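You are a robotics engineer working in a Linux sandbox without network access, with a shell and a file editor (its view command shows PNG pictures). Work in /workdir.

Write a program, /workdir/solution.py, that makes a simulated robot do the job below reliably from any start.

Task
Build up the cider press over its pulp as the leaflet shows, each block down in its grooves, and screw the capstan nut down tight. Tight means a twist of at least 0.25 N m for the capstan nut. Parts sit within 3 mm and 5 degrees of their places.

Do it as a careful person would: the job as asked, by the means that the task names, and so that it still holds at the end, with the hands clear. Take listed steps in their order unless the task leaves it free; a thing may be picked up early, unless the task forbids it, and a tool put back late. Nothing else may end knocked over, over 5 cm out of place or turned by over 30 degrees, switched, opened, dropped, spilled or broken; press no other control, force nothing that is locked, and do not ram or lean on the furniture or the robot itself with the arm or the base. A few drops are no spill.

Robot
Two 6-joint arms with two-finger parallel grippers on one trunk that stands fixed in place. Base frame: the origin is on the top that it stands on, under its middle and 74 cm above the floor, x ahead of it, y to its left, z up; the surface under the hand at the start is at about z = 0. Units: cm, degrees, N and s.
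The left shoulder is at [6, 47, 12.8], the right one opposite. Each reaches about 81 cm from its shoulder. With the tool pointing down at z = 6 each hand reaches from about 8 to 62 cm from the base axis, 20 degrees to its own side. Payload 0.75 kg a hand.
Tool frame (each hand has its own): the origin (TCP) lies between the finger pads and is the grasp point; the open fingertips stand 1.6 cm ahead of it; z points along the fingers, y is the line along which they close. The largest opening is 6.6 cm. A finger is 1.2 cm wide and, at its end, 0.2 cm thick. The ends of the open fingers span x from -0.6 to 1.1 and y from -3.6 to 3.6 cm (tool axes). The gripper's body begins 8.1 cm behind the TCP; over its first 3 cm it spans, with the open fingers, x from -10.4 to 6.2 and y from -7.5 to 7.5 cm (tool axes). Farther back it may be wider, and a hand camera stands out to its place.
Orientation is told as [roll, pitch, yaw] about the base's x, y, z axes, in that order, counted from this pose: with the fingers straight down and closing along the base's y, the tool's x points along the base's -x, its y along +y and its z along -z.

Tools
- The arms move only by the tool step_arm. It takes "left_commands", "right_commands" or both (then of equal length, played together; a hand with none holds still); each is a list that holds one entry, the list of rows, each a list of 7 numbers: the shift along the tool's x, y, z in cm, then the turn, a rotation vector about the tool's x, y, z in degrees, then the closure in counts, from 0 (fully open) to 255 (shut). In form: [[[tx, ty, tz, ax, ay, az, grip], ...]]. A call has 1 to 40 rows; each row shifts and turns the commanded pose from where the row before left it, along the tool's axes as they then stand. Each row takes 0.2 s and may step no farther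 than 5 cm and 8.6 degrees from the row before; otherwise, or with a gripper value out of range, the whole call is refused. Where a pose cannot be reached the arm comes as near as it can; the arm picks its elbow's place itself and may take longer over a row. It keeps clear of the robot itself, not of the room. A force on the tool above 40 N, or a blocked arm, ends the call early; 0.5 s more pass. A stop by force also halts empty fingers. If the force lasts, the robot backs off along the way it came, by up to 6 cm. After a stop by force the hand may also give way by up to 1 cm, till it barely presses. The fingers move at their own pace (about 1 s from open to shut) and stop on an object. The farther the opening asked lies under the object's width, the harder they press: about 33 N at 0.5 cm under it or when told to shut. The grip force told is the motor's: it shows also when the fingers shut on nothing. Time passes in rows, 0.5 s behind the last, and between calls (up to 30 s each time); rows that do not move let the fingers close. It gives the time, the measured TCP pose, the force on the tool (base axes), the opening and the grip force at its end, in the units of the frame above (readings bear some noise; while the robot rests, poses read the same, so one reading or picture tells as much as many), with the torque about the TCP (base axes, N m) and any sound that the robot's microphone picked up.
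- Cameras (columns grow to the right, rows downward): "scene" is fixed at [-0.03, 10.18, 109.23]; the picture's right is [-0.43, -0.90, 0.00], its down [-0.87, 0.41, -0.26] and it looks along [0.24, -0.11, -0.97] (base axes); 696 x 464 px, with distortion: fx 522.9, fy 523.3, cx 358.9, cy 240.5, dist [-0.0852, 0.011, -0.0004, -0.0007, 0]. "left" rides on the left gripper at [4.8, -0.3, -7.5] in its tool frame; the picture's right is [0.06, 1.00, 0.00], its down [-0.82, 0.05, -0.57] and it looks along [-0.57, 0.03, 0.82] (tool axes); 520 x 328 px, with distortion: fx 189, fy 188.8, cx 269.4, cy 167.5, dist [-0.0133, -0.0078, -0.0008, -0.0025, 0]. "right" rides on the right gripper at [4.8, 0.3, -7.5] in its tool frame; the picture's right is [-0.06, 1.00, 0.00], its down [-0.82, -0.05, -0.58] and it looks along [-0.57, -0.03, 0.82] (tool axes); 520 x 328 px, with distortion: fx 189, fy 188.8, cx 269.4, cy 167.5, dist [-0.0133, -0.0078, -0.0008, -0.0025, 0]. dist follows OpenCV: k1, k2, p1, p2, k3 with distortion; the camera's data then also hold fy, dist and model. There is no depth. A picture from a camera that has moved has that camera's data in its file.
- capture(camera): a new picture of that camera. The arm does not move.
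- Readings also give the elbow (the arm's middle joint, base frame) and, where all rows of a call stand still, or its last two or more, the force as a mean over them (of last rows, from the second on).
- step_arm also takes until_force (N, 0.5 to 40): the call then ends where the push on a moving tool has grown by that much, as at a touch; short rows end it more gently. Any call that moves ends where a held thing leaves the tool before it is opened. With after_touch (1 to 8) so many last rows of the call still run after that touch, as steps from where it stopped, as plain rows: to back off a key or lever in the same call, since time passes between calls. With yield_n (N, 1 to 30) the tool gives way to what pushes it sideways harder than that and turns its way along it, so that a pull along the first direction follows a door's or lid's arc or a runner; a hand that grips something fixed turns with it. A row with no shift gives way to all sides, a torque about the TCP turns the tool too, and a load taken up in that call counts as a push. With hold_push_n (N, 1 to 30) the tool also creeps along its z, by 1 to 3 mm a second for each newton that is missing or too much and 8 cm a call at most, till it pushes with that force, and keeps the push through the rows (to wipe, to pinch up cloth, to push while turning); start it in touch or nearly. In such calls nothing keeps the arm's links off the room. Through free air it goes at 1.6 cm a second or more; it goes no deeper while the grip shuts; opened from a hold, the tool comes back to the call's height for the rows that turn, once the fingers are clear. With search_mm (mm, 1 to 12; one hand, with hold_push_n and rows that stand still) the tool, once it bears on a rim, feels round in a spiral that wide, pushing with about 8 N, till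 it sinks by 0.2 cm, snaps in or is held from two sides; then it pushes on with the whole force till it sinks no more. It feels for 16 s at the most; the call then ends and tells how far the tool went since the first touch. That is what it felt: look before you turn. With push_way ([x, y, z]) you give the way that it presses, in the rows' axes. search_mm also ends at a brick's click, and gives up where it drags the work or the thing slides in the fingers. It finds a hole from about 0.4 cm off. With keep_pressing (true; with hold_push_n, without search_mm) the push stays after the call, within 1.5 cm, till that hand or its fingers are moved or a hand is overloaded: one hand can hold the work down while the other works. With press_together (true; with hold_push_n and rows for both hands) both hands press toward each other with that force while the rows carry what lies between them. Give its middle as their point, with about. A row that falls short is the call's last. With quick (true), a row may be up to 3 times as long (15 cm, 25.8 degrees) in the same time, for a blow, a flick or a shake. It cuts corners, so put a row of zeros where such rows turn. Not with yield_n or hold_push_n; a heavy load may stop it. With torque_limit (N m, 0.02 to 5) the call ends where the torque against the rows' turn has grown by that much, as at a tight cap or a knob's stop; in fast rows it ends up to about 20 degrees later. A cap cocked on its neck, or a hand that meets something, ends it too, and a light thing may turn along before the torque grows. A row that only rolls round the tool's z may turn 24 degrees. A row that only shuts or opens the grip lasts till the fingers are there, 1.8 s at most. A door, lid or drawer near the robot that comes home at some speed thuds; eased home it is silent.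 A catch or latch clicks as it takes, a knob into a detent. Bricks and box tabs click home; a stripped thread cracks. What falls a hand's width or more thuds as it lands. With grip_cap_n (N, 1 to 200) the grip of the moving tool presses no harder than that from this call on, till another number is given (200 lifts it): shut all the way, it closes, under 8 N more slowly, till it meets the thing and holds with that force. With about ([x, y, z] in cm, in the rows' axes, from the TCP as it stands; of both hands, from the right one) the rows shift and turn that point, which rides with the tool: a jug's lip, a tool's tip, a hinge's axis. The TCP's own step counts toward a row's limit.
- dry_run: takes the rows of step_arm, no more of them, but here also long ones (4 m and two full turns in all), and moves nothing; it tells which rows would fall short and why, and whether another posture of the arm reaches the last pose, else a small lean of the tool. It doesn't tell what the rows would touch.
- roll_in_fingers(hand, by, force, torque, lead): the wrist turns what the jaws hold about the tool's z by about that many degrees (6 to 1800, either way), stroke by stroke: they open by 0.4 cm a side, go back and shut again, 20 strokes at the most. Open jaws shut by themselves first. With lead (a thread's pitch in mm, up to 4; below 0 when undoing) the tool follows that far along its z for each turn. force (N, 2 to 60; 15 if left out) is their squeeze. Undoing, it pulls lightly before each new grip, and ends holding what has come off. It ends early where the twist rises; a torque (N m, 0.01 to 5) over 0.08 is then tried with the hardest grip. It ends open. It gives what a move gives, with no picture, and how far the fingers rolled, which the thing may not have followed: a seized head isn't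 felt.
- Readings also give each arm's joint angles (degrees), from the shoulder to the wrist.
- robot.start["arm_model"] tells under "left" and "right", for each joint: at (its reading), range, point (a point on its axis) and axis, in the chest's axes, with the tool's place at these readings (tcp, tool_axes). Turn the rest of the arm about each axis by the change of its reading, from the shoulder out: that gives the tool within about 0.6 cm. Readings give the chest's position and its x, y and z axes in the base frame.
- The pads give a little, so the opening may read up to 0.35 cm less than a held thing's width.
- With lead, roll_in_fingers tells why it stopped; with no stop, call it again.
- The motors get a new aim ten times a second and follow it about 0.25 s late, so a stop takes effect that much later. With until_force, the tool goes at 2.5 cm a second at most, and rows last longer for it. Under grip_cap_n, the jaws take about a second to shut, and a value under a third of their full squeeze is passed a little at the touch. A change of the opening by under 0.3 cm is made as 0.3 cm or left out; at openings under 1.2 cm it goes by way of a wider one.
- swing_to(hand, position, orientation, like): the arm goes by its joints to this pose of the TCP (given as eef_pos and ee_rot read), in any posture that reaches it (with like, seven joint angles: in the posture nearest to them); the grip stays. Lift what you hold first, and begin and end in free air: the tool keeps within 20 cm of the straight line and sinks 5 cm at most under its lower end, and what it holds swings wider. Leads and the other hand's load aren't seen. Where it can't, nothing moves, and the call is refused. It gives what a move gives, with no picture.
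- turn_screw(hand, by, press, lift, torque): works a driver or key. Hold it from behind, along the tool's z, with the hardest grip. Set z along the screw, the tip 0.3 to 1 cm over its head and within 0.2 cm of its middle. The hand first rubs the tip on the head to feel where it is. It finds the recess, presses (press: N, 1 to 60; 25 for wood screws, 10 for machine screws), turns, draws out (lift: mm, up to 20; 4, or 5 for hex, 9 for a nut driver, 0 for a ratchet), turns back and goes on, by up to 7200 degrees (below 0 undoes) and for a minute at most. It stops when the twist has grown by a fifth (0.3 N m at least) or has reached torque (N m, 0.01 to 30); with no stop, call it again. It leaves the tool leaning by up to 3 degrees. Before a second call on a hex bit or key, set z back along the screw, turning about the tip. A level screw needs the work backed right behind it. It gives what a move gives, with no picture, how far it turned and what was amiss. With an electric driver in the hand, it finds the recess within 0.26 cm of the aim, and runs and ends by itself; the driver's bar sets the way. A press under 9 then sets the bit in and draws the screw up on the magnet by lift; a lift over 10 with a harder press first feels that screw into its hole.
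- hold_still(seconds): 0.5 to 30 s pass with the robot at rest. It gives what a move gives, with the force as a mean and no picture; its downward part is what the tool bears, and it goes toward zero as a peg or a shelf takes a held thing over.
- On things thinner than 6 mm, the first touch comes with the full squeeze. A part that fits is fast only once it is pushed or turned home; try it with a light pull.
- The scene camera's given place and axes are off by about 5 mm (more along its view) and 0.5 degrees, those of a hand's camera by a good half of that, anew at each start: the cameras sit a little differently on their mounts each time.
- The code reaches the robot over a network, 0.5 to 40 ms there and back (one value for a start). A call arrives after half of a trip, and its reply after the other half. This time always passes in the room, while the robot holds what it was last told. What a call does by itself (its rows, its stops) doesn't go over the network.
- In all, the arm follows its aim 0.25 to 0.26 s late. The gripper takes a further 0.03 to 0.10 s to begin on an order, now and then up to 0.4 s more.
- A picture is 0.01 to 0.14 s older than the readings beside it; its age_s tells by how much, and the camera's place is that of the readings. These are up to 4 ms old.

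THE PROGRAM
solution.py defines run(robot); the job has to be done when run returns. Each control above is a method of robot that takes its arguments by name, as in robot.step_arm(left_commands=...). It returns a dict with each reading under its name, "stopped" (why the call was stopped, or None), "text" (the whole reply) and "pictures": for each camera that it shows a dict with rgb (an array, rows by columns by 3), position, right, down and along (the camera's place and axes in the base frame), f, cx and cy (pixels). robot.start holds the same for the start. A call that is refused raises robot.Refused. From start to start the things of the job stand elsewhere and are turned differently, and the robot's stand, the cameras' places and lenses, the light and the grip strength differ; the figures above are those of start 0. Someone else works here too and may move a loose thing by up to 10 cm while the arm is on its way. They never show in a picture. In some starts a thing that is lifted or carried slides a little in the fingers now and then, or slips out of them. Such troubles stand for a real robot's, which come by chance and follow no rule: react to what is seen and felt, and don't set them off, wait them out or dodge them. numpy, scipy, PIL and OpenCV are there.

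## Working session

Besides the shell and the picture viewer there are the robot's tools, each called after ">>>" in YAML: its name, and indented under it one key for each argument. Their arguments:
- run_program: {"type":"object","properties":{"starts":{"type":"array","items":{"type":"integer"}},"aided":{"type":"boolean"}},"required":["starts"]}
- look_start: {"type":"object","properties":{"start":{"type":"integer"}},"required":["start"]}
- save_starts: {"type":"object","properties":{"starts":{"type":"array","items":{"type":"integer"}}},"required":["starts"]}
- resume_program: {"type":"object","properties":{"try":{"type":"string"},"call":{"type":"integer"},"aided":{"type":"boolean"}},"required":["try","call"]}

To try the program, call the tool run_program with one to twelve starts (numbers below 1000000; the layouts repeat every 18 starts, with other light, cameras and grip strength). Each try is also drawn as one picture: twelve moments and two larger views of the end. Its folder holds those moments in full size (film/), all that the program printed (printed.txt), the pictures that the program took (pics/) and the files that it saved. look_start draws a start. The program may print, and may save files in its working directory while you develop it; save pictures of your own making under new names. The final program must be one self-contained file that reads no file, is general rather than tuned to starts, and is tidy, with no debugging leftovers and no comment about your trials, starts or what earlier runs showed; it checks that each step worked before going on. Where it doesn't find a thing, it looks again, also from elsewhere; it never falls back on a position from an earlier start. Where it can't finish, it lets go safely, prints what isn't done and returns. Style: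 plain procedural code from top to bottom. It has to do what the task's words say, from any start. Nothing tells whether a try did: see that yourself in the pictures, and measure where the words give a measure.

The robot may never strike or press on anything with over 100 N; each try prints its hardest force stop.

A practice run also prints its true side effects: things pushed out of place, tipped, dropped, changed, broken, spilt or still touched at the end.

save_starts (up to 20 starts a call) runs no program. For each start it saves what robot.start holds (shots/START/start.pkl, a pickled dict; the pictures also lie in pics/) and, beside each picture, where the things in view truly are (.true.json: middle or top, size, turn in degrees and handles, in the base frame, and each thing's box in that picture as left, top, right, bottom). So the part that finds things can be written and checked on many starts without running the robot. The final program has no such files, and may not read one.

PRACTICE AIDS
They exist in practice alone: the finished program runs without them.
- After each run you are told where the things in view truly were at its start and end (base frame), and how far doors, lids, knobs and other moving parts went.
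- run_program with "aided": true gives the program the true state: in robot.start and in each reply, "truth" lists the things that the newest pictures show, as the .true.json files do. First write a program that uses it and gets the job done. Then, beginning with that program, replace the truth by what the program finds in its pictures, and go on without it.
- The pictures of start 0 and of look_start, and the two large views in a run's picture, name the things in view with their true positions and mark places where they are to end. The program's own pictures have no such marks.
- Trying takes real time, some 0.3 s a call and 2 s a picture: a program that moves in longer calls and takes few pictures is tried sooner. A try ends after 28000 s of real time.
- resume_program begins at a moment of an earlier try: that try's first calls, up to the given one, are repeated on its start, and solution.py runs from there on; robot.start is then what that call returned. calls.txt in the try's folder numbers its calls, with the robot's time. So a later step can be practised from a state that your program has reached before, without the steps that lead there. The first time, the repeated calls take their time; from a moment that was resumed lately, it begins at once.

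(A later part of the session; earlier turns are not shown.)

```bash
cd /workdir/dev; cat act.py
```

```text
from plan import *

# ---------------------------------------------------------------- moving the arms

DEAD_BAND = np.array([0.15, 0.85, 0.45, 0.2, 0.3, 0.22])    # degrees by which friction holds each joint back
TOO_LITTLE = np.array([0.05, 0.1, 0.1, 0.1, 0.1, 0.2])      # degrees that are not worth moving a joint for
SHOULDER = np.array([0, 1.0, 0, 0, 0, 0])
FOREARM = make_shape([box(-4, 4, -4, 4, -33, 3)], unseen=1)
SHUT = 255


class Trouble(Exception):
    """A step did not work out; the job takes stock and goes on from there."""


def take_readings(job, reply):
    for arm in job['arms']:
        arm['read'] = read_tool(reply, arm['name'])
        arm['q'] = joints_for(arm, arm['read'])
        arm['opening'] = reply[arm['name'] + '_opening']
        arm['twist'] = -np.array(reply[arm['name'] + '_ft_torque']) @ arm['read'][:3, 2]
        if arm['load']:
            arm['load']['pose'] = tool(arm) @ arm['hold']


def tool(arm):
    return true_tool(arm, arm['q'])


def other(job, arm):
    return job['arms'][arm is job['arms'][0]]


def play(job, arm, rows, **options):
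    """Runs rows; gives the reason if they were stopped."""
    for first in range(0, len(rows), 40):
        reply = job['robot'].step_arm(**{arm['name'] + '_commands': [rows[first:first + 40]]}, **options)
        take_readings(job, reply)
        for row in rows[first:first + 40]:
            arm['aim'] = arm['aim'] @ pose(row[:3], row[3:6])
        if reply['stopped'] or gap(arm['aim'], arm['read'])[0] > 4:
            arm['aim'] = arm['read']
        if arm['load'] and arm['opening'] < arm['grasp']['width'] - 0.7:
            thing, arm['load'] = arm['load'], None
            forget(job, thing)
            raise Trouble(f"the {thing['kind']} slipped out of the {arm['name']} hand")
        if reply['stopped']:
            return reply['stopped']
    return None


def drive(job, arm, path, free=True):
    """Goes through joint angles, aiming each joint ahead by what friction and weight hold it back."""
    aims, last, side = [arm['aim']], arm['q'], np.zeros(6)
    for q in path:
        moving = np.abs(q - last) > TOO_LITTLE
        side, last = np.where(moving, np.sign(q - last), side), np.where(moving, q, last)
        aims += straight(aims[-1], tool_at(arm, q + arm['sag'] + side * DEAD_BAND), 4.8, 8.4)
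    stopped = play(job, arm, rows_between(aims + aims[-1:], arm['grip']))
    if stopped:
        raise Trouble(f"the {arm['name']} arm was stopped: {stopped}")
    if free:
        arm['sag'] = np.clip(arm['sag'] + 0.45 * np.clip(path[-1] - arm['q'], -0.9, 0.9), -1.4, 1.4)


def glide(job, arm, *poses, pace=1.0, free=True):
    """Takes the tool along straight lines through true poses."""
    marks = [tool(arm)]
    for X in poses:
        marks += straight(marks[-1], X, pace, 5.0)
    path = [joints(arm, X) for X in marks[1:]]
    if min(map(leeway, path)) < min(-6, leeway(arm['q']) - 1):
        raise Trouble(f"the {arm['name']} arm cannot reach there")
    drive(job, arm, path, free)


def line_up(job, arm, frame, P, within, free=True):
    """Brings a frame that rides with the tool to P, within so much along and about its axes.

    Small misses are made up with the shoulder and the wrist alone, since those slip in the finest steps.
    """
    within, light = np.array(within), np.eye(6)[[1, 3, 4, 5]]
    for attempt in range(9):
        now = tool(arm) @ frame
        miss = six(inv(now) @ P) / within
        if np.abs(miss).max() < 1:
            break
        if attempt > 1 and gap(now, P)[0] > 0.9:
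            raise Trouble(f"the {arm['name']} hand is held back")
        effects = np.array([six(inv(now) @ true_tool(arm, arm['q'] + one) @ frame) / within for one in light]).T
        step = np.linalg.lstsq(effects, miss, rcond=None)[0]
        if np.abs(effects @ step - miss).max() > 0.8 or np.abs(step).max() > 2.5:
            glide(job, arm, P @ inv(frame), pace=0.8, free=free)
        else:
            step[0] *= abs(six(inv(now) @ P)[:3] @ now[2, :3]) > 0.7 * within[2]
            drive(job, arm, [arm['q'] + step @ light], free)


def raised(arm, q, by):
    """The posture in which the shoulder alone has raised the tool by so much."""
    return q + SHOULDER * by / ((true_tool(arm, q + SHOULDER) - true_tool(arm, q)) @ PINCH)[2, 3]


def swung(arm, frame, P, by):
    """The pose from which the shoulder alone lowers a frame that rides with the tool by so much to P."""
    return true_tool(arm, raised(arm, joints(arm, P @ inv(frame)), by)) @ frame


def heave(job, arm, by):
    """Raises or lowers the tool with the shoulder alone, which leaves it lined up."""
    drive(job, arm, joint_line(arm, [arm['q'], raised(arm, arm['q'], by)], pace=0.4), free=False)


def draw_back(job, arm, X):
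    """Takes the tool straight up and away to X, or with the shoulder alone where X is out of reach."""
    if leeway(joints(arm, X)) > -5:
        glide(job, arm, X)
    else:
        heave(job, arm, (X - tool(arm))[2, 3])


def relax(job, arm):
    """Aims the arm at where it is, so that it no longer presses on anything."""
    drive(job, arm, [arm['q']], free=False)


def counts_for(opening):
    return int(np.clip(round(SHUT * (1 - opening / 6.6)), 0, SHUT))


def set_grip(job, arm, opening):
    """Opens the fingers that far, or shuts them where the opening is 0."""
    arm['grip'] = counts_for(opening)
    play(job, arm, [[0.0] * 6 + [arm['grip']]])


def middle(thing):
    return apply(thing['pose'], SHAPES[thing['kind']]['middle'])


def forget(job, thing):
    job['things'] = [one for one in job['things'] if one is not thing]
    job['lost'] = middle(thing)


def obstacles_for(job, without=None):
    return job['fixtures'] + [(SHAPES[thing['kind']], thing['pose']) for thing in job['things'] if thing is not without]


def arm_solids(arm, q, opening):
    return [(gripper_shape(opening), true_tool(arm, q)), (FOREARM, forearm_frame(arm, q + arm['offsets']))]


def travel(job, arm, X):
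    """Takes the tool to a true pose by a way round everything."""
    points, spare = gripper_skin(max(arm['opening'], 6.6 * (1 - arm['grip'] / SHUT)))
    if arm['load']:
        carried = apply(arm['hold'], skin(SHAPES[arm['load']['kind']]['solids'], 0.9))
        points, spare = np.vstack([points, carried]), np.r_[spare, np.zeros(len(carried))]
    partner = other(job, arm)
    obstacles = obstacles_for(job, arm['load']) + arm_solids(partner, partner['q'], partner['opening'])
    way = find_way(arm, arm['q'], joints(arm, X), (points, spare), obstacles, job['dice'])
    if way is None:
        raise Trouble(f"the {arm['name']} arm finds no free way")
    drive(job, arm, joint_line(arm, way, 3.0 if arm['load'] else 4.0, 7.5))


# ---------------------------------------------------------------- looking with the hands' cameras

FINGER_OUTLINE = [((-1.32, 0.23, -3), (-0.1, 0, 1.6)), ((0, 0, 1.6), (0.76, 0, 1.6)), ((0.86, 0.25, 1.6), (1.85, 1.95, -3))]
IN_HAND = (0.35, 0.15, 0.35, 3, 9, 3)       # how far a load may have slid, along and about the axes of the pads
AT_REST = (0.1, 0.1, 0.03, 0.2, 0.2, 0.7)
ASTRAY = (0.5, 0.5, 0.5, 4, 4, 5)
SHOWS = 0.33                                # the least share of a thing's edges that counts as seen


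def camera_skew(view, read, opening):
    """How a hand's camera sits beside its given place, told by the outline of the dark fingers in its picture."""
    share = np.linspace(0.05, 0.95, 24)[:, None]
    lines = [((np.array(line) + (0, opening / 2, 0)) * (1, side, 1))[::side] for side in (1, -1) for line in FINGER_OUTLINE]
    points = apply(inv(view['read']) @ read, np.vstack([a + share * (b - a) for a, b in lines]))
    grey, move = cv2.GaussianBlur(view['rgb'].mean(axis=2), (0, 0), 0.7), np.zeros(6)
    for span in (16, 8, 3, 3):
        pixels = project(view, apply(pose(move[:3], move[3:]), points))
        along = unit(np.gradient(pixels.reshape(len(lines), -1, 2), axis=1).reshape(-1, 2))
        outward, steps = np.c_[along[:, 1], -along[:, 0]], np.arange(-span, span + 0.1, 0.25)
        tone = read_at(grey if span < 4 else np.log(grey + 25), pixels[:, None] + steps[:, None] * outward[:, None])
        edges = pixels + steps[np.gradient(tone, axis=1).argmax(axis=1), None] * outward

        def misses(guess):
            off = np.sum((edges - project(view, apply(pose(guess[:3], guess[3:]), points))) * outward, axis=1)
            return np.r_[off / (1 + off ** 2) ** 0.4 / 1.5, guess / 0.28]
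        move = least_squares(misses, move).x
    return inv(pose(move[:3], move[3:]))


def make_arm(start, hand):
    arm = dict(read_links(start, hand), name=hand, offsets=np.zeros(6), drift=STILL, fixes=[], sag=-0.45 * SHOULDER,
               overshoot=np.zeros(2), grip=0, load=None, aim=read_tool(start, hand))
    view = make_view(start['pictures'][hand])
    arm['skew'] = camera_skew(view, arm['aim'], start[hand + '_opening'])
    arm['mount'] = inv(arm['aim']) @ view['read'] @ arm['skew']
    return arm


def learn_drift(arm, X, sure):
    """Takes in that the tool truly is at X; the joints' offsets are fitted to all the fixes that were sure."""
    def misses(guess):
        offs = [six(inv(shift(*guess[6:]) @ tool_at(arm, q + guess[:6])) @ Y) for q, Y in arm['fixes']]
        return np.r_[(np.array(offs) / np.repeat([0.15, 0.45], 3)).ravel(), guess / np.repeat([2.5, 0.8], [6, 3])]
    if sure and all(np.abs(q - arm['q']).max() > 10 for q, _ in arm['fixes']):
        arm['fixes'] = arm['fixes'][-15:] + [(arm['q'], X)]
        arm['offsets'] = least_squares(misses, np.zeros(9), loss='soft_l1', f_scale=2, max_nfev=12).x[:6]
    T = tool_at(arm, arm['q'] + arm['offsets'])
    arm['drift'] = X @ inv(T)
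    arm['drift'][:3, 3] = (X - T)[:3, 3]


def look(job, arm):
    view = make_view(job['robot'].capture(camera=arm['name'])['pictures'][arm['name']])
    arm['mount'] = inv(arm['read']) @ view['read'] @ arm['skew']
    return dict(view, camera=arm['name'], pose=tool(arm) @ arm['mount'])


def screens_in(job, view, thing):
    """What may hide a thing's edges from a camera: (shape, pose in its frame, margin)."""
    screens = [(gripper_shape(arm['opening'] + 0.2, arm['name'] != view['camera']), tool(arm), 0.2) for arm in job['arms']]
    screens += [(SHAPES[one['kind']], one['pose'], -0.02 if one['placed'] else 0.05)
                for one in [job['press']] + job['things'] if one is not thing]
    return [(shape, inv(view['pose']) @ T, margin) for shape, T, margin in screens]


def sighting(job, view, thing, stiff, reach=None, moves=(STILL,)):
    """A thing's pose in a camera's frame, the share of its edges that showed, their number and the information."""
    case = view, SHAPES[thing['kind']], inv(view['pose']) @ thing['pose'], stiff, screens_in(job, view, thing)
    return locate(*case, reach, moves) if reach else fit(*case, spans=(3, 2, 2))


def sight(job, view, thing, stiff, reach, moves=(STILL,)):
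    """Measures a thing's pose anew in one picture; tells whether it showed."""
    T, share = sighting(job, view, thing, stiff, reach, moves)[:2]
    if share > SHOWS:
        thing['pose'] = view['pose'] @ T
    return share > SHOWS


def in_hand(arm):
    """The stiffness with which a load is expected where it was held, the reach of a search, and its likely slides."""
    hold = inv(PINCH) @ arm['hold']
    return stiffness(IN_HAND, hold), 1.0, [inv(hold) @ spin(y=a) @ hold for a in (0, -10, 10, -22, 22)]


def trusted(T, info):
    """The information of a sighting, less what errors common to all its edges take away."""
    away = T[:3, :3].T @ T[:3, 3]
    floor = np.diag([0.015, 0.015, 0.015, 0.12, 0.12, 0.12]) ** 2
    floor[:3, :3] += np.outer(away, away) * 0.004 ** 2
    return np.linalg.solve(np.eye(6) + info @ floor, info)


def sight_press(job, view, spread):
    """The press in a hand's picture; it is sought farther off where it does not show as expected."""
    found = sighting(job, view, job['press'], stiffness(spread), 2.5 * spread[0])
    if found[1] < 0.48 and found[2] > 150:
        corners = [spin(x, y, z) for x in (-3, 3) for y in (-3, 3) for z in (-3, 3)]
        wider = sighting(job, view, job['press'], stiffness([1.5] * 3 + [4.5] * 3), 4, corners)
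        if wider[1] > max(0.45, found[1] + 0.08):
            return wider, True
    return found, False


def survey(job, arms, loose=None, rough=False, turns=(0,)):
    """Looks at the press with the hands' cameras; learns their drifts and where the parts on and over it are.

    loose is a part that is held or may have moved, by one of the turns too. Gives the greatest share of its
    edges that a picture showed.
    """
    views = [look(job, arm) for arm in arms]
    things = [job['press']] + [one for one in job['things'] if one['placed'] and one is not loose] + [loose] * bool(loose)
    holder = next((arm for arm in arms if loose and arm['load'] is loose), None)
    poses = [view['pose'] for view in views] + [thing['pose'] for thing in things]
    slacks = [np.repeat([1.0, 3.0], 3) * (1.5 if not arm['fixes'] else 0.5 if rough else 0.25) for arm in arms]
    slacks += [[1e-3] * 6] + [np.array(ASTRAY) * (2, 2, 2, 5, 5, 9) if one is loose else AT_REST for one in things[1:]]
    search = in_hand(holder) if holder else (stiffness(np.array(ASTRAY) * (1, 1, 1, 1, 1, len(turns))), 1.3, [spin(z=a) for a in turns])
    for searching in (True, False):
        sightings, shares, sure = [], np.zeros((len(views), len(things))), []
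        for i, view in enumerate(views):
            for k, thing in enumerate(things):
                if not searching:
                    found = sighting(job, view, thing, stiffness([0.2] * 3 + [1.5] * 3))
                elif k == 0:
                    found, far = sight_press(job, view, slacks[i])
                    slacks[i] = slacks[i] * (1 + 5 * far)
                elif thing is loose:
                    found = sighting(job, view, thing, *search)
                else:
                    continue
                if found[1] > SHOWS and found[2] > (150 if searching and k == 0 else 20):
                    sightings.append((i, len(views) + k, found[0], trusted(found[0], found[3])))
                    shares[i, k] = found[1]
                sure += [found[1] > 0.48 and found[2] > 250] * (k == 0)
        if holder:
            sightings.append((arms.index(holder), len(poses) - 1, inv(holder['mount']) @ holder['hold'], search[0]))
        best = reconcile(poses, slacks, sightings)
        for thing, T in zip(things[1:], best[len(views) + 1:]):
            thing['pose'] = T
        for arm, view, T, fix in zip(arms, views, best, sure):
            view['pose'] = T
            learn_drift(arm, T @ inv(arm['mount']), fix and not searching)
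    if holder:
        holder['hold'] = inv(tool(holder)) @ loose['pose']
    if not shares[:, 0].any():
        raise Trouble('the press does not show')
    return shares[:, -1].max()


def eye_pose(arm, target, around, height, away, aside=20):
    """The tool's pose whose camera looks at a point from a bearing, an elevation and a distance, past the fingertips."""
    line = pose(target, (0, 0, around - 180)) @ spin(y=height - 90) @ shift(z=away)
    return line @ spin(y=aside) @ TOOL_DOWN @ shift(*-arm['mount'][:3, 3])


def watch_poses(job, arm):
    """Where a hand can look at the top of the press from its own side, and how far from it."""
    side, top = np.sign(arm['shoulder'][1]), apply(job['press']['pose'], (0, 0, 2.5))
    for away in (23, 26, 29, 33):
        for around in (65, 80, 95, 110, 125):
            for height in (28, 38):
                yield eye_pose(arm, top, around * side, height, away), away


def take_post(job, arm, work=(), part=None):
    """Sends a free hand to watch the press, clear of the other's tool poses and with the part (kind, pose) in view."""
    partner = other(job, arm)
    postures = [partner['q']] + [joints(partner, X) for X in work]
    obstacles = obstacles_for(job) + [solid for q in postures for solid in arm_solids(partner, q, 5)]
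    choices = []
    for X, away in watch_poses(job, arm):
        q, eye = joints(arm, X), (X @ arm['mount'])[:3, 3]
        if leeway(q) > 0 and arm_room(arm, q, gripper_skin(6.6), obstacles) > 1.8:
            cost = away / 10 + 0.3 * (gap(tool(arm), X)[0] > 1.5)
            if part:
                points = apply(inv(work[-1]) @ part[1], SHAPES[part[0]]['points'][::5])
                cost += 3 * hidden_by(gripper_shape(2), apply(inv(work[-1]), eye), points, 0.3).mean()
                cost += abs(unit(eye - part[1][:3, 3]) @ unit((work[-1] @ partner['mount'] - part[1])[:3, 3]))
            choices.append((cost, X))
    if not choices:
        raise Trouble(f"the {arm['name']} hand has no room to watch the press")
    X = min(choices, key=lambda choice: choice[0])[1]
    if gap(tool(arm), X)[0] > 1.5:
        arm['grip'] = 0
        travel(job, arm, X)
        survey(job, [arm], rough=True)


# ---------------------------------------------------------------- picking up and putting in place

UNDER = {'long block': 'half plate', 'dark block': 'long block', 'thrust bar': 'dark block'}
# how closely a part is lined up over its place, along and about its own axes
WITHIN = {'half plate': (0.07, 0.06, 0.25, 1.3, 1.3, 0.5), 'long block': (0.07, 0.05, 0.22, 1.5, 1.2, 0.4),
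          'dark block': (0.06, 0.05, 0.22, 1.5, 1.2, 0.5), 'thrust bar': (0.07, 0.07, 0.25, 1.5, 1.5, 0.6),
          'collar': (0.06, 0.06, 0.25, 4, 4, 12), 'nut': (0.06, 0.06, 0.25, 1.5, 1.5, 12)}
LEAD_IN = 0.7               # how far the nut sinks onto the spindle before its thread takes


def pick(job, arm, thing, grasp):
    """Takes up a thing that the hand hovers over, with a last look from close by."""
    within = np.array([0.15, 0.15, 0.18, 1.5, 2, 1.5])
    line_up(job, arm, PINCH, backed_off(thing['pose'] @ grasp['tool'], 2.5) @ PINCH, 2.2 * within)
    if not sight(job, look(job, arm), thing, stiffness([0.3] * 3 + [2] * 3), 0.8):
        forget(job, thing)
        raise Trouble(f"the {thing['kind']} is not where it was")
    line_up(job, arm, PINCH, thing['pose'] @ grasp['tool'] @ PINCH, within)
    set_grip(job, arm, 0)
    if abs(arm['opening'] - grasp['width'] + 0.15) > 0.4:
        raise Trouble(f"the fingers shut to {arm['opening']} cm on the {thing['kind']}")
    site = inv(tool(arm)) @ thing['pose'] @ grasp['site']
    square = np.degrees(np.cross(site[:3, 1], (0, np.sign(site[1, 1]), 0)))
    arm['hold'] = pose(site[:3, 3] * (1, 0, 1), square) @ shift(*-site[:3, 3]) @ site @ inv(grasp['site'])
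    arm['load'], arm['grasp'], thing['placed'] = thing, grasp, False
    glide(job, arm, shift(z=1.5) @ tool(arm), shift(z=4) @ tool(arm))
    regard_load(job, arm)


def regard_load(job, arm):
    """Measures how the load sits in the fingers, and for a block that lay on its side where its notches are."""
    thing, view = arm['load'], look(job, arm)
    if sight(job, view, thing, *in_hand(arm)):
        if arm['grasp']['width'] == 2.6:
            case = view, SHAPES[thing['kind']], screens_in(job, view, thing)
            thing['pose'] = max(rolled_over(thing['kind'], thing['pose']),
                                key=lambda T: evidence(*case[:2], inv(view['pose']) @ T, case[2]))
        arm['hold'] = inv(tool(arm)) @ thing['pose']


def placed(job, kind):
    return [thing for thing in job['things'] if thing['placed'] and thing['kind'] == kind]


def place_of(job, kind, side):
    """Where a part belongs in the press as the leaflet shows it."""
    aside = {'half plate': spin(z=90 - 90 * side), 'long block': shift(y=side * GROOVE),
             'dark block': shift(x=side * GROOVE) @ spin(z=90)}.get(kind, STILL)
    return job['press']['pose'] @ shift(z=LEVEL[kind]) @ aside


def seat(job, kind, side):
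    """Where a part goes down into the grooves of the parts under it, as those lie."""
    if kind not in UNDER:
        return place_of(job, kind, side)
    level = job['press']['pose'] @ shift(z=LEVEL[kind])
    outward = {'long block': (0, side, 0), 'dark block': (side, 0, 0), 'thrust bar': (0, 0, 0)}[kind]
    ends = []
    for under in placed(job, UNDER[kind]):
        T = inv(level) @ under['pose']
        slot = GROOVE * (np.round(outward @ T[:3, :3]) + (kind == 'long block', 0, 0))
        end, due = apply(T, slot) * (1, 1, 0), np.round(apply(T, slot) / GROOVE) * (GROOVE, GROOVE, 0)
        ends.append(end + np.clip(due - end, -0.05, 0.05))
    along = unit(ends[0] - ends[1])
    return level @ pose((ends[0] - along * (ends[0] @ along)) * (kind != 'thrust bar'), (0, 0, heading(along)))


def goals_for(job, kind):
    """The ways down into a kind's free places: a pose over the press, then pairs of poses before and after it enters."""
    top = SPINDLE_TOP - LEVEL[kind]
    heights = {'half plate': [3.5, 1.6, 0], 'long block': [3.5, 1.0, 0], 'dark block': [2.7, 1.05, 0],
               'thrust bar': [top + 1.8, top + 0.5, top - 0.8, 1.05, 0], 'collar': [top + 1.8, top + 0.5, top - 0.7, 0.6],
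               'nut': [top + 1.8, top + 0.5, top - 0.5]}[kind]
    outward = [1.2 * (kind == 'half plate')] + [0] * 4
    turns = {'half plate': [0], 'collar': range(0, 360, 15), 'nut': range(0, 360, 15)}.get(kind, [0, 180])
    seats = [seat(job, kind, side) for side in (1, -1)[:COUNT[kind]]]
    return [[S @ spin(z=a) @ shift(x, 0, z) for x, z in zip(outward, heights)] for S in seats for a in turns
            if all(np.linalg.norm(middle(one) - apply(S, SHAPES[kind]['middle'])) > 3 for one in placed(job, kind))]


def misfit(thing, P):
    """How far a part lies beside P, and how far it stands over it: by its highest corner, or a ring by its middle."""
    shape, T = SHAPES[thing['kind']], inv(P) @ thing['pose']
    marks = shape['middle'][None] if thing['kind'] in ('collar', 'nut') else shape['corners']
    return np.linalg.norm((apply(T, shape['middle']) - shape['middle'])[:2]), (apply(T, marks) - marks)[:, 2].max()


def get_ready(job, arm, goal, stage):
    """Lines the load up for a stage of its way down; gives that way anew, as the parts under it are seen to lie."""
    kind = arm['load']['kind']
    goal = min(goals_for(job, kind), key=lambda one: sum(gap(one[-1], goal[-1])))
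    entry = 0.75 if goal[stage + 1][2, 3] > job['press']['pose'][2, 3] + SPINDLE_TOP - 1 else 0.25
    landing = shift(*-arm['overshoot'], entry) @ goal[stage + 1]
    ready = swung(arm, arm['hold'], landing, (goal[stage] - goal[stage + 1])[2, 3] - entry)
    threaded = stage > 1
    line_up(job, arm, arm['hold'], ready, WITHIN[kind] + np.array([0.15, 0.15, 0, 0, 0, 0]) * threaded, not threaded)
    return goal


def insert(job, arm, goal):
    """Brings the load over its place, lines it up by sight and lowers it, trying again where it lands on an edge."""
    thing, both = arm['load'], [arm, other(job, arm)]
    kind = thing['kind']
    take_post(job, both[1], [P @ inv(arm['hold']) for P in goal], (kind, goal[-1]))
    travel(job, arm, goal[0] @ inv(arm['hold']))
    survey(job, both, thing, rough=True)
    for stage in range(1, len(goal) - 1, 2):
        get_ready(job, arm, goal, stage)
        survey(job, both, thing)
        for attempt in range(10):
            goal = get_ready(job, arm, goal, stage)
            heave(job, arm, (goal[stage + 1] - thing['pose'])[2, 3] - 0.03)
            survey(job, both, thing)
            beside, over = misfit(thing, goal[stage + 1])
            job['notes'].append('%.2f/%.2f' % (beside, over))
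            if COUNT[kind] == 2:
                arm['overshoot'] = arm['overshoot'] + 0.3 * np.clip((thing['pose'] - goal[-1])[:2, 3], -0.15, 0.15)
            if over < 0.3 and beside < (0.09 + 0.02 * attempt if kind in BLOCKS else 0.13 + 0.02 * attempt if COUNT[kind] == 2 else 0.25):
                break
            heave(job, arm, max(0.5, (goal[stage] - thing['pose'])[2, 3]))
        else:
            raise Trouble(f'the {kind} does not go in')
    if kind == 'collar':
        glide(job, arm, shift(*(goal[-1] - thing['pose'])[:3, 3]) @ tool(arm), pace=0.5, free=False)


def set_down(job, arm, goal):
    """Puts the load on the board, lowering it until the hand no longer follows."""
    travel(job, arm, goal[0] @ inv(arm['hold']))
    regard_load(job, arm)
    P = min(rolled_over(arm['load']['kind'], goal[-1]), key=lambda T: gap(T, arm['load']['pose'])[1])
    line_up(job, arm, arm['hold'], swung(arm, arm['hold'], P, 1.3), (0.4, 0.4, 0.4, 1.2, 1.2, 1.2))
    heave(job, arm, (P - arm['load']['pose'])[2, 3])
    for _ in range(3):
        before = tool(arm)[2, 3]
        heave(job, arm, -0.5)
        if before - tool(arm)[2, 3] < 0.2:
            break


def let_go(job, arm):
    """Opens the fingers round the load and draws them back."""
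    relax(job, arm)
    arm['load'] = None
    set_grip(job, arm, arm['grasp']['width'] + 1.0)
    draw_back(job, arm, backed_off(tool(arm), 4.5))


# ---------------------------------------------------------------- screwing the nut down

KEY = shift(z=1.0)          # on the axis that the wrist rolls about, level with the pads
KEY_OPENING, KEY_LIFT = 4.2, 3.2
FIRM = 0.6                  # N m: well over the twist asked for, since the reading holds the wrist's friction too


def key_pose(job, arm, nut):
    """The pose of KEY with the fingers between the nut's wings and the wrist wound back, and how far it leans.

    Upright, the tool cannot reach the top of the spindle, so it leans toward the shoulder by as little as it can.
    """
    at = np.r_[job['press']['pose'][:2, 3], nut['pose'][2, 3] + 1.8]
    tilt = np.cross(UP, unit((arm['shoulder'] - at) * (1, 1, 0)))
    for lean in range(3, 40):
        poses = [pose(at, tilt * lean) @ spin(z=heading(nut['pose'][:3, 0]) + a) @ TOOL_DOWN for a in range(45, 360, 90)]
        postures = [joints(arm, P @ inv(KEY)) for P in poses]
        choices = [(q[5], P) for q, P in zip(postures, poses) if leeway(q) > 1 and q[2] > 28]
        if choices:
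            return min(choices, key=lambda choice: choice[0])[1], lean
    return None, np.inf


def set_key(job, arm, nut):
    """From over the nut, winds the wrist back and lowers the fingers between the wings."""
    for _ in range(4):
        lifted = raised(arm, joints(arm, key_pose(job, arm, nut)[0] @ inv(KEY)), KEY_LIFT)
        drive(job, arm, joint_line(arm, [arm['q'], lifted], turn=8))
        if not survey(job, [arm, other(job, arm)], nut, turns=(0, -18, 18, -36, 36)):
            raise Trouble('the nut does not show on the spindle')
        P = key_pose(job, arm, nut)[0]
        line_up(job, arm, KEY, swung(arm, KEY, P, KEY_LIFT), (0.15, 0.15, 0.45, 2.5, 2.5, 3))
        heave(job, arm, (P - tool(arm) @ KEY)[2, 3] + 0.25)
        if abs((P - tool(arm) @ KEY)[2, 3]) > 0.3:
            heave(job, arm, np.clip((P - tool(arm) @ KEY)[2, 3], -0.7, 0.7))
        if (tool(arm) @ KEY - P)[2, 3] < 0.45:
            return relax(job, arm)
        heave(job, arm, KEY_LIFT - (tool(arm) @ KEY - P)[2, 3])
    raise Trouble("the fingers do not go between the nut's wings")


def roll(job, arm, nut, by, step, **options):
    """Rolls the wrist, and the nut with it; gives the reason if it was stopped."""
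    before, count = arm['q'][5], int(np.ceil(abs(by) / step))
    stopped = play(job, arm, [[0.0] * 5 + [float(by / count), arm['grip']]] * count, **options)
    if by > 0:
        nut['pose'] = nut['pose'] @ spin(z=before - arm['q'][5])
    return stopped


def screw_down(job, nut):
    """Turns the nut down stroke by stroke, the fingers as a key between its wings, until it is tight."""
    arm = min(job['arms'], key=lambda one: key_pose(job, one, nut)[1])
    P = key_pose(job, arm, nut)[0]
    if P is None:
        raise Trouble('the nut is out of reach')
    take_post(job, other(job, arm), [P @ spin(z=a) @ inv(KEY) for a in range(270, -1, -45)])
    arm['grip'] = counts_for(KEY_OPENING)
    travel(job, arm, swung(arm, KEY, P, KEY_LIFT) @ inv(KEY))
    survey(job, [arm], rough=True)
    for _ in range(16):
        set_key(job, arm, nut)
        if roll(job, arm, nut, 160 - arm['q'][5], 8, torque_limit=0.15):
            for _ in range(20):
                if arm['twist'] < FIRM and arm['q'][5] < 168:
                    roll(job, arm, nut, 3, 3)
        twist = arm['twist']
        roll(job, arm, nut, -6 - 6 * max(twist, 0), 8)
        heave(job, arm, KEY_LIFT + (key_pose(job, arm, nut)[0] - tool(arm) @ KEY)[2, 3])
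        job['notes'].append('%.2f/%.2f' % (misfit(nut, place_of(job, 'nut', 1))[1], twist))
        if twist >= FIRM and misfit(nut, place_of(job, 'nut', 1))[1] < 0.25:
            return twist
    raise Trouble('the nut does not come down tight')
```

```bash
cd /workdir/dev; cat job.py; cat harness.py
```

```text
from act import *

# ---------------------------------------------------------------- keeping track of the loose parts

UPPER_ARM = make_shape([box(-6, 7, -5, 5, -33, 5)], unseen=1)
TABLE = (27, 50)            # half the patch round the board that is searched
SWEEP = [None] + [(x, side * y) for y in (26, 10) for side in (-1, 1) for x in (-11, 12)]


def loose(job, kind=None):
    return [thing for thing in job['things'] if not thing['placed'] and kind in (None, thing['kind'])]


def park(job, outward=18):
    """Swings both hands out to the sides, where they hide nothing."""
    for arm in job['arms']:
        out = pose(arm['shoulder'] * (1, 1, 0), (0, 0, outward * np.sign(arm['shoulder'][1])))
        travel(job, arm, out @ shift(23, 0, 30) @ TOOL_DOWN)


def look_down(job):
    """A picture from the scene's camera."""
    view = make_view(job['robot'].capture(camera='scene')['pictures']['scene'])
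    return dict(view, camera='scene', pose=job.get('overhead', view['pose']))


def find_press(job):
    """Finds the board, the press and the leaflet, with the arms first here and then there."""
    for outward, camera in ((18, None), (70, None), (-35, 0), (-35, 1)):
        park(job, outward)
        view = look_down(job) if camera is None else look(job, job['arms'][camera])
        stand = find_stand(view)
        if stand:
            job['board'], job['press'] = ({'kind': kind, 'pose': T, 'placed': True} for kind, T in zip(('board', 'press'), stand))
            job['fixtures'] = list(zip((SHAPES['board'], PRESS_HULL, LEAFLET), stand)) + job['fixtures']
            job['tint'] = board_tint(view, stand[0])
            if camera is None:
                job['overhead'] = view['pose']
            return take_stock(job, view, stand[0][:2, 3], TABLE)
    raise Trouble('the press is not to be seen')


def blinds(job, view):
    """What hides the table from a camera: (shape, pose in its frame, margin)."""
    solids = job['fixtures'][1:] + [(SHAPES[thing['kind']], thing['pose']) for thing in job['things'] if thing['placed']]
    solids = [(shape, T, -0.3) for shape, T in solids]
    for arm in job['arms']:
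        if arm['name'] == view['camera']:
            solids.append((gripper_shape(arm['opening'] + 0.2, False), tool(arm), 0.2))
        else:
            elbow = forearm_frame(arm, arm['q']) @ shift(z=-arm['fore']) @ spin(y=-arm['q'][2])
            solids += [(shape, T, 0.8) for shape, T in arm_solids(arm, arm['q'], arm['opening']) + [(UPPER_ARM, elbow)]]
    return [(shape, inv(view['pose']) @ T, margin) for shape, T, margin in solids]


def overlap(one, another):
    return np.mean(depth_in(SHAPES[one['kind']], apply(inv(one['pose']) @ another['pose'], SHAPES[another['kind']]['core'])) < 0.3)


def take_stock(job, view, centre, half):
    """Brings the list of loose parts up to date from a picture of a patch of the table; gives those that it shows."""
    screens, tint = blinds(job, view), board_tint(view, job['board']['pose'], job['tint'])
    kinds = [kind for kind in LEVEL if len(placed(job, kind)) < COUNT[kind]]
    fresh, unseen = find_parts(view, kinds, job['board']['pose'], centre, half, tint, screens), []
    for thing in loose(job):
        clear = in_sight(view, apply(thing['pose'], SHAPES[thing['kind']]['core']), screens)[1].mean()
        if clear > 0.7 and (np.abs(middle(thing)[:2] - centre) < half).all():
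            fresh.append(examine(view, thing['kind'], [thing['pose']], tint, screens))
        else:
            unseen.append(thing)
    kept = [thing for thing in job['things'] if thing['placed']]
    for thing in sorted(fresh + unseen, key=lambda one: -one['score'] - 0.05 * any(one is new for new in fresh)):
        if (thing['score'] > FOUND and sum(one['kind'] == thing['kind'] for one in kept) < COUNT[thing['kind']]
                and all(max(overlap(one, thing), overlap(thing, one)) < 0.25 for one in kept)):
            kept.append(thing)
    job['things'] = kept
    for thing in loose(job, 'thrust bar') + loose(job, 'collar'):
        job['rests'].setdefault(thing['kind'], thing['pose'])
    return [thing for thing in kept if any(thing is new for new in fresh)]


def look_about(job, arm, centre, half):
    """Takes stock with a hand's camera, whose pose is first mended by the edges of the board and the press."""
    view, things = look(job, arm), [job['board'], job['press']]
    slack, sightings = np.repeat([0.7, 1.5], 3), []
    for k, thing in enumerate(things):
        T, share, count, info = sighting(job, view, thing, stiffness(slack, inv(view['pose']) @ thing['pose']), 3)
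        if share > 0.45 and count > (25, 150)[k]:
            sightings.append((0, k + 1, T, trusted(T, info)))
    view['pose'] = reconcile([view['pose']] + [thing['pose'] for thing in things], [slack] + [[0.1] * 6] * 2, sightings)[0]
    learn_drift(arm, view['pose'] @ inv(arm['mount']), False)
    return take_stock(job, view, centre, half)


def make_way(job, arm, work):
    """Sends the other hand off if it is near tool poses that this one needs."""
    partner = other(job, arm)
    solids = [solid for X in work for solid in arm_solids(arm, joints(arm, X), 6.6)]
    if arm_room(partner, partner['q'], gripper_skin(6.6), solids) < 2.4:
        take_post(job, partner, work)


def look_over(job, spot):
    """Looks down at a spot on the table with the hand on that side."""
    arm, obstacles = job['arms'][int(spot[1] < 0)], obstacles_for(job)
    bearing, arm['grip'] = heading(arm['shoulder'] - spot), 0
    poses = [eye_pose(arm, spot, bearing + around, height, away, 14) for away in (30, 36) for height in (75, 62, 50)
             for around in job['dice'].uniform(-60, 60, 4)]
    costs = [poses_cost(arm, [shift(z=-3) @ X], 6.6, obstacles) + 0.02 * k for k, X in enumerate(poses)]
    if min(costs) < np.inf:
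        make_way(job, arm, [poses[np.argmin(costs)]])
        travel(job, arm, poses[np.argmin(costs)])
        look_about(job, arm, spot[:2], (17, 17))


def seek(job, kind):
    """Looks for a part where one was last lost, then in turn from overhead and with the hands all over the table."""
    if job['lost'] is not None:
        spot, job['lost'] = job['lost'] * (1, 1, 0) + 2 * UP, None
        look_over(job, spot)
    for _ in SWEEP:
        if loose(job, kind):
            return
        place, job['sweeps'] = SWEEP[job['sweeps'] % len(SWEEP)], job['sweeps'] + 1
        if place is None:
            park(job)
            take_stock(job, look_down(job), job['board']['pose'][:2, 3], TABLE)
        else:
            look_over(job, apply(job['board']['pose'], (*place, 1)))
    if not loose(job, kind):
        raise Trouble(f'no {kind} is to be seen')


# ---------------------------------------------------------------- the job


def resting_goals(job, thing, stance):
    """Ways to put a part on a free patch of the board in a stance; on end, only where it can be turned upright from."""
    kind, board, on_end = thing['kind'], job['board']['pose'], bool(abs(stance[2, 0]) > 0.5)
    obstacles = obstacles_for(job, thing)[1:] + [(SHAPES[one], shift(z=-1) @ T) for one, T in job['rests'].items()]
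    spots = [apply(board, (x, y, 0)) for x in range(-9, 10, 3) for y in range(-33, 34, 3)]
    costs = [0.1 * abs(spot[1] - 20 * np.sign(middle(thing)[1])) + job['dice'].uniform()
             - room(spot[None] + UP, np.array([-9.0]), obstacles, 10) for spot in spots]
    body, goals = skin(SHAPES[kind]['solids'], 1.5), []
    again = [{'tool': pose((0, 0, 1.4), (0, 0, a)) @ spin(y=lean) @ TOOL_DOWN @ inv(PINCH), 'opening': 4.6, 'graze': -0.1}
             for a in (0, 180) for lean in (-42, 42)]
    for spot in (spots[k] for k in np.argsort(costs)[:6]):
        arm = job['arms'][int(spot[1] < 0)]
        for P in (pose(spot, (0, 0, a)) @ stance @ spin(z=end) for a in range(0, 360, 30) for end in (0, 180)[:1 + on_end]):
            if room(apply(P, body), np.full(len(body), -1.0), obstacles) > 2.0 and not (
                    on_end and min(taking_cost(arm, P, grasp, obstacles_for(job, thing)) for grasp in again) > 2):
                goals.append([shift(z=3) @ P, P])
    return goals


def ways_on(job, thing):
    """The lists of goals for a part, the best first: its place in the press, or a rest from which to take it anew."""
    kind = thing['kind']
    yield goals_for(job, kind)
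    yield resting_goals(job, thing, lying(kind, 0))
    if kind in BLOCKS:
        yield resting_goals(job, thing, shift(z=SHAPES[kind]['high'][0]) @ spin(y=90) @ shift(*-SHAPES[kind]['middle']))
        yield resting_goals(job, thing, lying(kind, 90)) + resting_goals(job, thing, lying(kind, 180))


def choose_move(job, thing):
    """The hand, grasp and goal for a part; the more went wrong with its kind, the more the grasp is left to chance."""
    for licence in ((0.0, [0]), (0.5, [0]), (0.7, [-16, 16])):
        choices = [dict(grasp, cost=grasp['cost'] + job['dice'].uniform(0, min(job['troubles'], 3)))
                   for grasp in grasps(thing['kind'], thing['pose'], *licence)]
        for goals in ways_on(job, thing):
            move = best_move(job['arms'], thing['pose'], choices, goals, obstacles_for(job, thing))
            if move:
                return move
    forget(job, thing)
    raise Trouble(f"no hand can take the {thing['kind']} as it lies")


def settle(job, arm, thing, fresh):
    """Shifts the hand's height and all that it has just seen, so that a part on the table rests on it."""
    foot = apply(thing['pose'], SHAPES[thing['kind']]['corners'])[:, 2].min()
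    levels = np.array([0, BOARD_TOP] + [BOARD_TOP + 1] * (thing['kind'] in job['rests']))
    level = levels[np.abs(levels - foot).argmin()]
    if abs(level - foot) < 1.2:
        arm['drift'] = shift(z=level - foot) @ arm['drift']
        for one in fresh:
            one['pose'] = shift(z=level - foot) @ one['pose']


def approach(job, kind):
    """Brings a hand over a part of a kind, looking again and choosing anew until it lies as the grasp needs it."""
    for _ in range(6):
        if not loose(job, kind):
            seek(job, kind)
        thing = max(loose(job, kind), key=lambda one: one['score'] + one.get('visited', 0))
        arm, grasp, goal = choose_move(job, thing)
        X, arm['grip'] = thing['pose'] @ grasp['tool'], counts_for(grasp['opening'])
        make_way(job, arm, [backed_off(X, 7), X])
        travel(job, arm, backed_off(X, 7))
        fresh = look_about(job, arm, middle(thing)[:2], (14, 14))
        seen = min((one for one in fresh if one['kind'] == kind), key=lambda one: gap(one['pose'], thing['pose'])[0], default=None)
        if seen is None:
            forget(job, thing)
            job['sweeps'] += not loose(job, kind) and job['sweeps'] % len(SWEEP) == 0
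            continue
        settle(job, arm, seen, fresh)
        alike = (seen['pose'] @ spin(z=a) for a in range(0, 360, SYMMETRY.get(kind, 180)))
        seen.update(pose=min(alike, key=lambda T: gap(T, thing['pose'])[1]), visited=1)
        moved, turned = gap(seen['pose'], thing['pose'])
        if moved < 2.5 and turned < 17 and taking_cost(arm, seen['pose'], grasp, obstacles_for(job, seen)) < np.inf:
            return arm, seen, grasp
    raise Trouble(f'the {kind} does not lie as it seemed')


def choose_goal(job, arm, ways):
    """The number of the first list of goals that the load can reach as it is held, and the easiest goal in it."""
    for number, goals in enumerate(ways):
        goal = best_goal(arm, inv(arm['hold']), arm['grasp']['width'], goals, obstacles_for(job, arm['load']))[1]
        if goal:
            return number, goal
    raise Trouble(f"the {arm['load']['kind']} cannot be put anywhere as it is held")


def check_place(job, arm, thing):
    """Looks whether a part that was let go in the press is where it belongs, and books it as placed if so."""
    kind = thing['kind']
    if not survey(job, [arm, other(job, arm)], thing):
        forget(job, thing)
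        raise Trouble(f'the {kind} does not show in the press')
    T = inv(job['press']['pose']) @ thing['pose']
    places = [place_of(job, kind, side) @ spin(z=a) for side in (1, -1) for a in range(0, 360, SYMMETRY.get(kind, 180))]
    beside, over = misfit(thing, min(places, key=lambda P: sum(gap(P, thing['pose']))))
    job['notes'].append('-> %.2f/%.2f' % (beside, over))
    if kind == 'nut':
        thing['placed'] = beside < 0.4 and T[2, 3] < SPINDLE_TOP - 0.3
    else:
        thing['placed'] = beside < min(0.28, (0.18 if kind in BLOCKS else 0.24) + 0.04 * job['troubles']) and over < 0.3
        if thing['placed']:
            thing['pose'] = job['press']['pose'] @ pose((*T[:2, 3], LEVEL[kind]), (0, 0, heading(T[:3, 0])))
    if not thing['placed']:
        raise Trouble(f'the {kind} lies {beside:.1f} cm beside and {over:.1f} cm over its place')


def bring(job, kind):
    """Takes a part of a kind one move on: into the press, or to where it can be taken better."""
    arm, thing, grasp = approach(job, kind)
    pick(job, arm, thing, grasp)
    number, goal = choose_goal(job, arm, ways_on(job, thing))
    if number == 0:
        insert(job, arm, goal)
        let_go(job, arm)
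        check_place(job, arm, thing)
    else:
        make_way(job, arm, [P @ inv(arm['hold']) for P in goal])
        set_down(job, arm, goal)
        let_go(job, arm)


def get_clear(job, arm):
    """Frees a hand after trouble: a load is lifted clear and put on the board, empty fingers open and draw back."""
    thing = arm['load']
    if thing is None:
        if arm['grip'] == SHUT:
            set_grip(job, arm, max(arm['opening'] + 1.2, 3))
        if arm_room(arm, arm['q'], gripper_skin(arm['opening']), obstacles_for(job)) < 1:
            draw_back(job, arm, backed_off(tool(arm), 4.5))
        return
    over = inv(job['press']['pose']) @ thing['pose']
    threaded = np.hypot(*over[:2, 3]) < 1 and COUNT[thing['kind']] == 1
    draw_back(job, arm, shift(z=max(2, (SPINDLE_TOP + 1.5 - over[2, 3]) * threaded)) @ tool(arm))
    goal = choose_goal(job, arm, list(ways_on(job, thing))[1:])[1]
    make_way(job, arm, [P @ inv(arm['hold']) for P in goal])
    set_down(job, arm, goal)
    let_go(job, arm)


def next_step(job):
    """Does the next thing that the leaflet asks for."""
    for arm in job['arms']:
        if job['troubled']:
            get_clear(job, arm)
    job['troubled'] = False
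    if job['press'] is None:
        find_press(job)
        for arm in job['arms']:
            take_post(job, arm)
    kind = next((kind for kind in LEVEL if len(placed(job, kind)) < COUNT[kind]), None)
    if kind is None:
        job['twist'] = screw_down(job, placed(job, 'nut')[0])
        return
    before = len(placed(job, kind))
    bring(job, kind)
    job['troubles'] *= len(placed(job, kind)) == before


def new_job(robot):
    arms = [make_arm(robot.start, hand) for hand in HANDS]
    fixtures = [(MAST, STILL)] + [(ARM_BASE, shift(*arm['shoulder'][:2])) for arm in arms]
    job = {'robot': robot, 'arms': arms, 'dice': np.random.default_rng(0), 'fixtures': fixtures, 'press': None, 'things': [],
           'rests': {}, 'lost': None, 'sweeps': 0, 'troubles': 0, 'troubled': False, 'twist': None, 'notes': []}
    take_readings(job, robot.start)
    return job


def leave(job):
    """Empties both hands and swings them clear, after a last look at the press."""
    for _ in range(4):
        try:
            for arm in job['arms']:
                get_clear(job, arm)
            return park(job)
        except (Trouble, job['robot'].Refused) as trouble:
            print(f'While leaving, {trouble}.')


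def run(robot):
    job = new_job(robot)
    for _ in range(60):
        try:
            next_step(job)
        except (Trouble, robot.Refused) as trouble:
            print(f'Trying again, since {trouble}.')
            job['troubled'], job['troubles'] = True, job['troubles'] + 1
        if job['twist'] or job['troubles'] > 8:
            break
    leave(job)
    missing = [kind for kind in LEVEL for _ in range(COUNT[kind] - len(placed(job, kind)))]
    if job['twist']:
        print(f"The press is built up and the nut is tight ({job['twist']:.2f} N m).")
    else:
        print('Not done:', ', '.join([f'a {kind} is not in its place' for kind in missing] + ['the nut is not tight']) + '.')
import pickle, time, traceback
def tlist(t): return [] if t is None else t['things'] if isinstance(t,dict) else t
def snapshot(job):
    s={k:v for k,v in job.items() if k not in('robot','arms','fixtures','notes')}
    s['fixtures']=[T for _,T in job['fixtures']]
    s['arms']=[{k:(v if k!='load' else (None if v is None else ([t is v for t in job['things']]+[True]).index(True))) for k,v in a.items()} for a in job['arms']]
    return s
def restore(s,robot=None):
    job=dict(s,robot=robot,notes=[]); job['things']=[dict(t) for t in s['things']]; job['arms']=[dict(a) for a in s['arms']]
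    job['fixtures']=list(zip([SHAPES['board'],PRESS_HULL,LEAFLET,MAST,ARM_BASE,ARM_BASE][-len(s['fixtures']):],s['fixtures']))
    for a in job['arms']: a['load']=None if a['load'] is None else job['things'][a['load']]
    return job
def bare(r):
    r=dict(r); r['pictures']={c:{k:v for k,v in p.items() if k!='rgb'} for c,p in (r.get('pictures') or {}).items()}; r['text']=r.get('text','')[-300:] if r.get('stopped') else ''; return r
class Spy:
    def __init__(s,robot):
        s.r=robot; s.start=robot.start; s.Refused=robot.Refused; s.n=0; s.job=None; s.t=0; s.f=open('log.pkl','wb'); s.said=[]
        pickle.dump(dict(n=0,call='start',args={},stack=[],reply=bare(robot.start),job=None,said=[],cpu=0),s.f)
    def __getattr__(s,name):
        def call(**k):
            r=getattr(s.r,name)(**k); s.n+=1; s.t=r.get('t',s.t)
            st=[f.name for f in traceback.extract_stack()[:-1]]; st=st[len(st)-st[::-1].index('run'):] if 'run' in st else st
            if s.job: s.said+=s.job['notes']; s.job['notes'].clear()
            pickle.dump(dict(n=s.n,call=name,args=k,stack=st,reply=bare(r),job=snapshot(s.job) if s.job else None,said=s.said,cpu=time.process_time()),s.f); s.said=[]; s.f.flush()
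            return r
        return call
_run,_new_job,_print=run,new_job,print
def new_job(robot):
    if 'STATE' in globals():
        import base64,zlib
        robot.job=restore(pickle.loads(zlib.decompress(base64.b64decode(STATE))),robot); take_readings(robot.job,robot.start)
    else: robot.job=_new_job(robot)
    return robot.job
def print(*a):
    t=' '.join(map(str,a)); SPY.said.append('!! '+t); _print(SPY.n,t.replace('Trying again, since ','')[:90])
def run(robot):
    global SPY
    SPY=Spy(robot)
    try: _run(SPY)
    except Exception: SPY.said.append(traceback.format_exc()); _print(SPY.n,traceback.format_exc()[-300:])
    SPY.hold_still(seconds=0.5); _print('calls',SPY.n,'cpu',round(time.process_time()))
```

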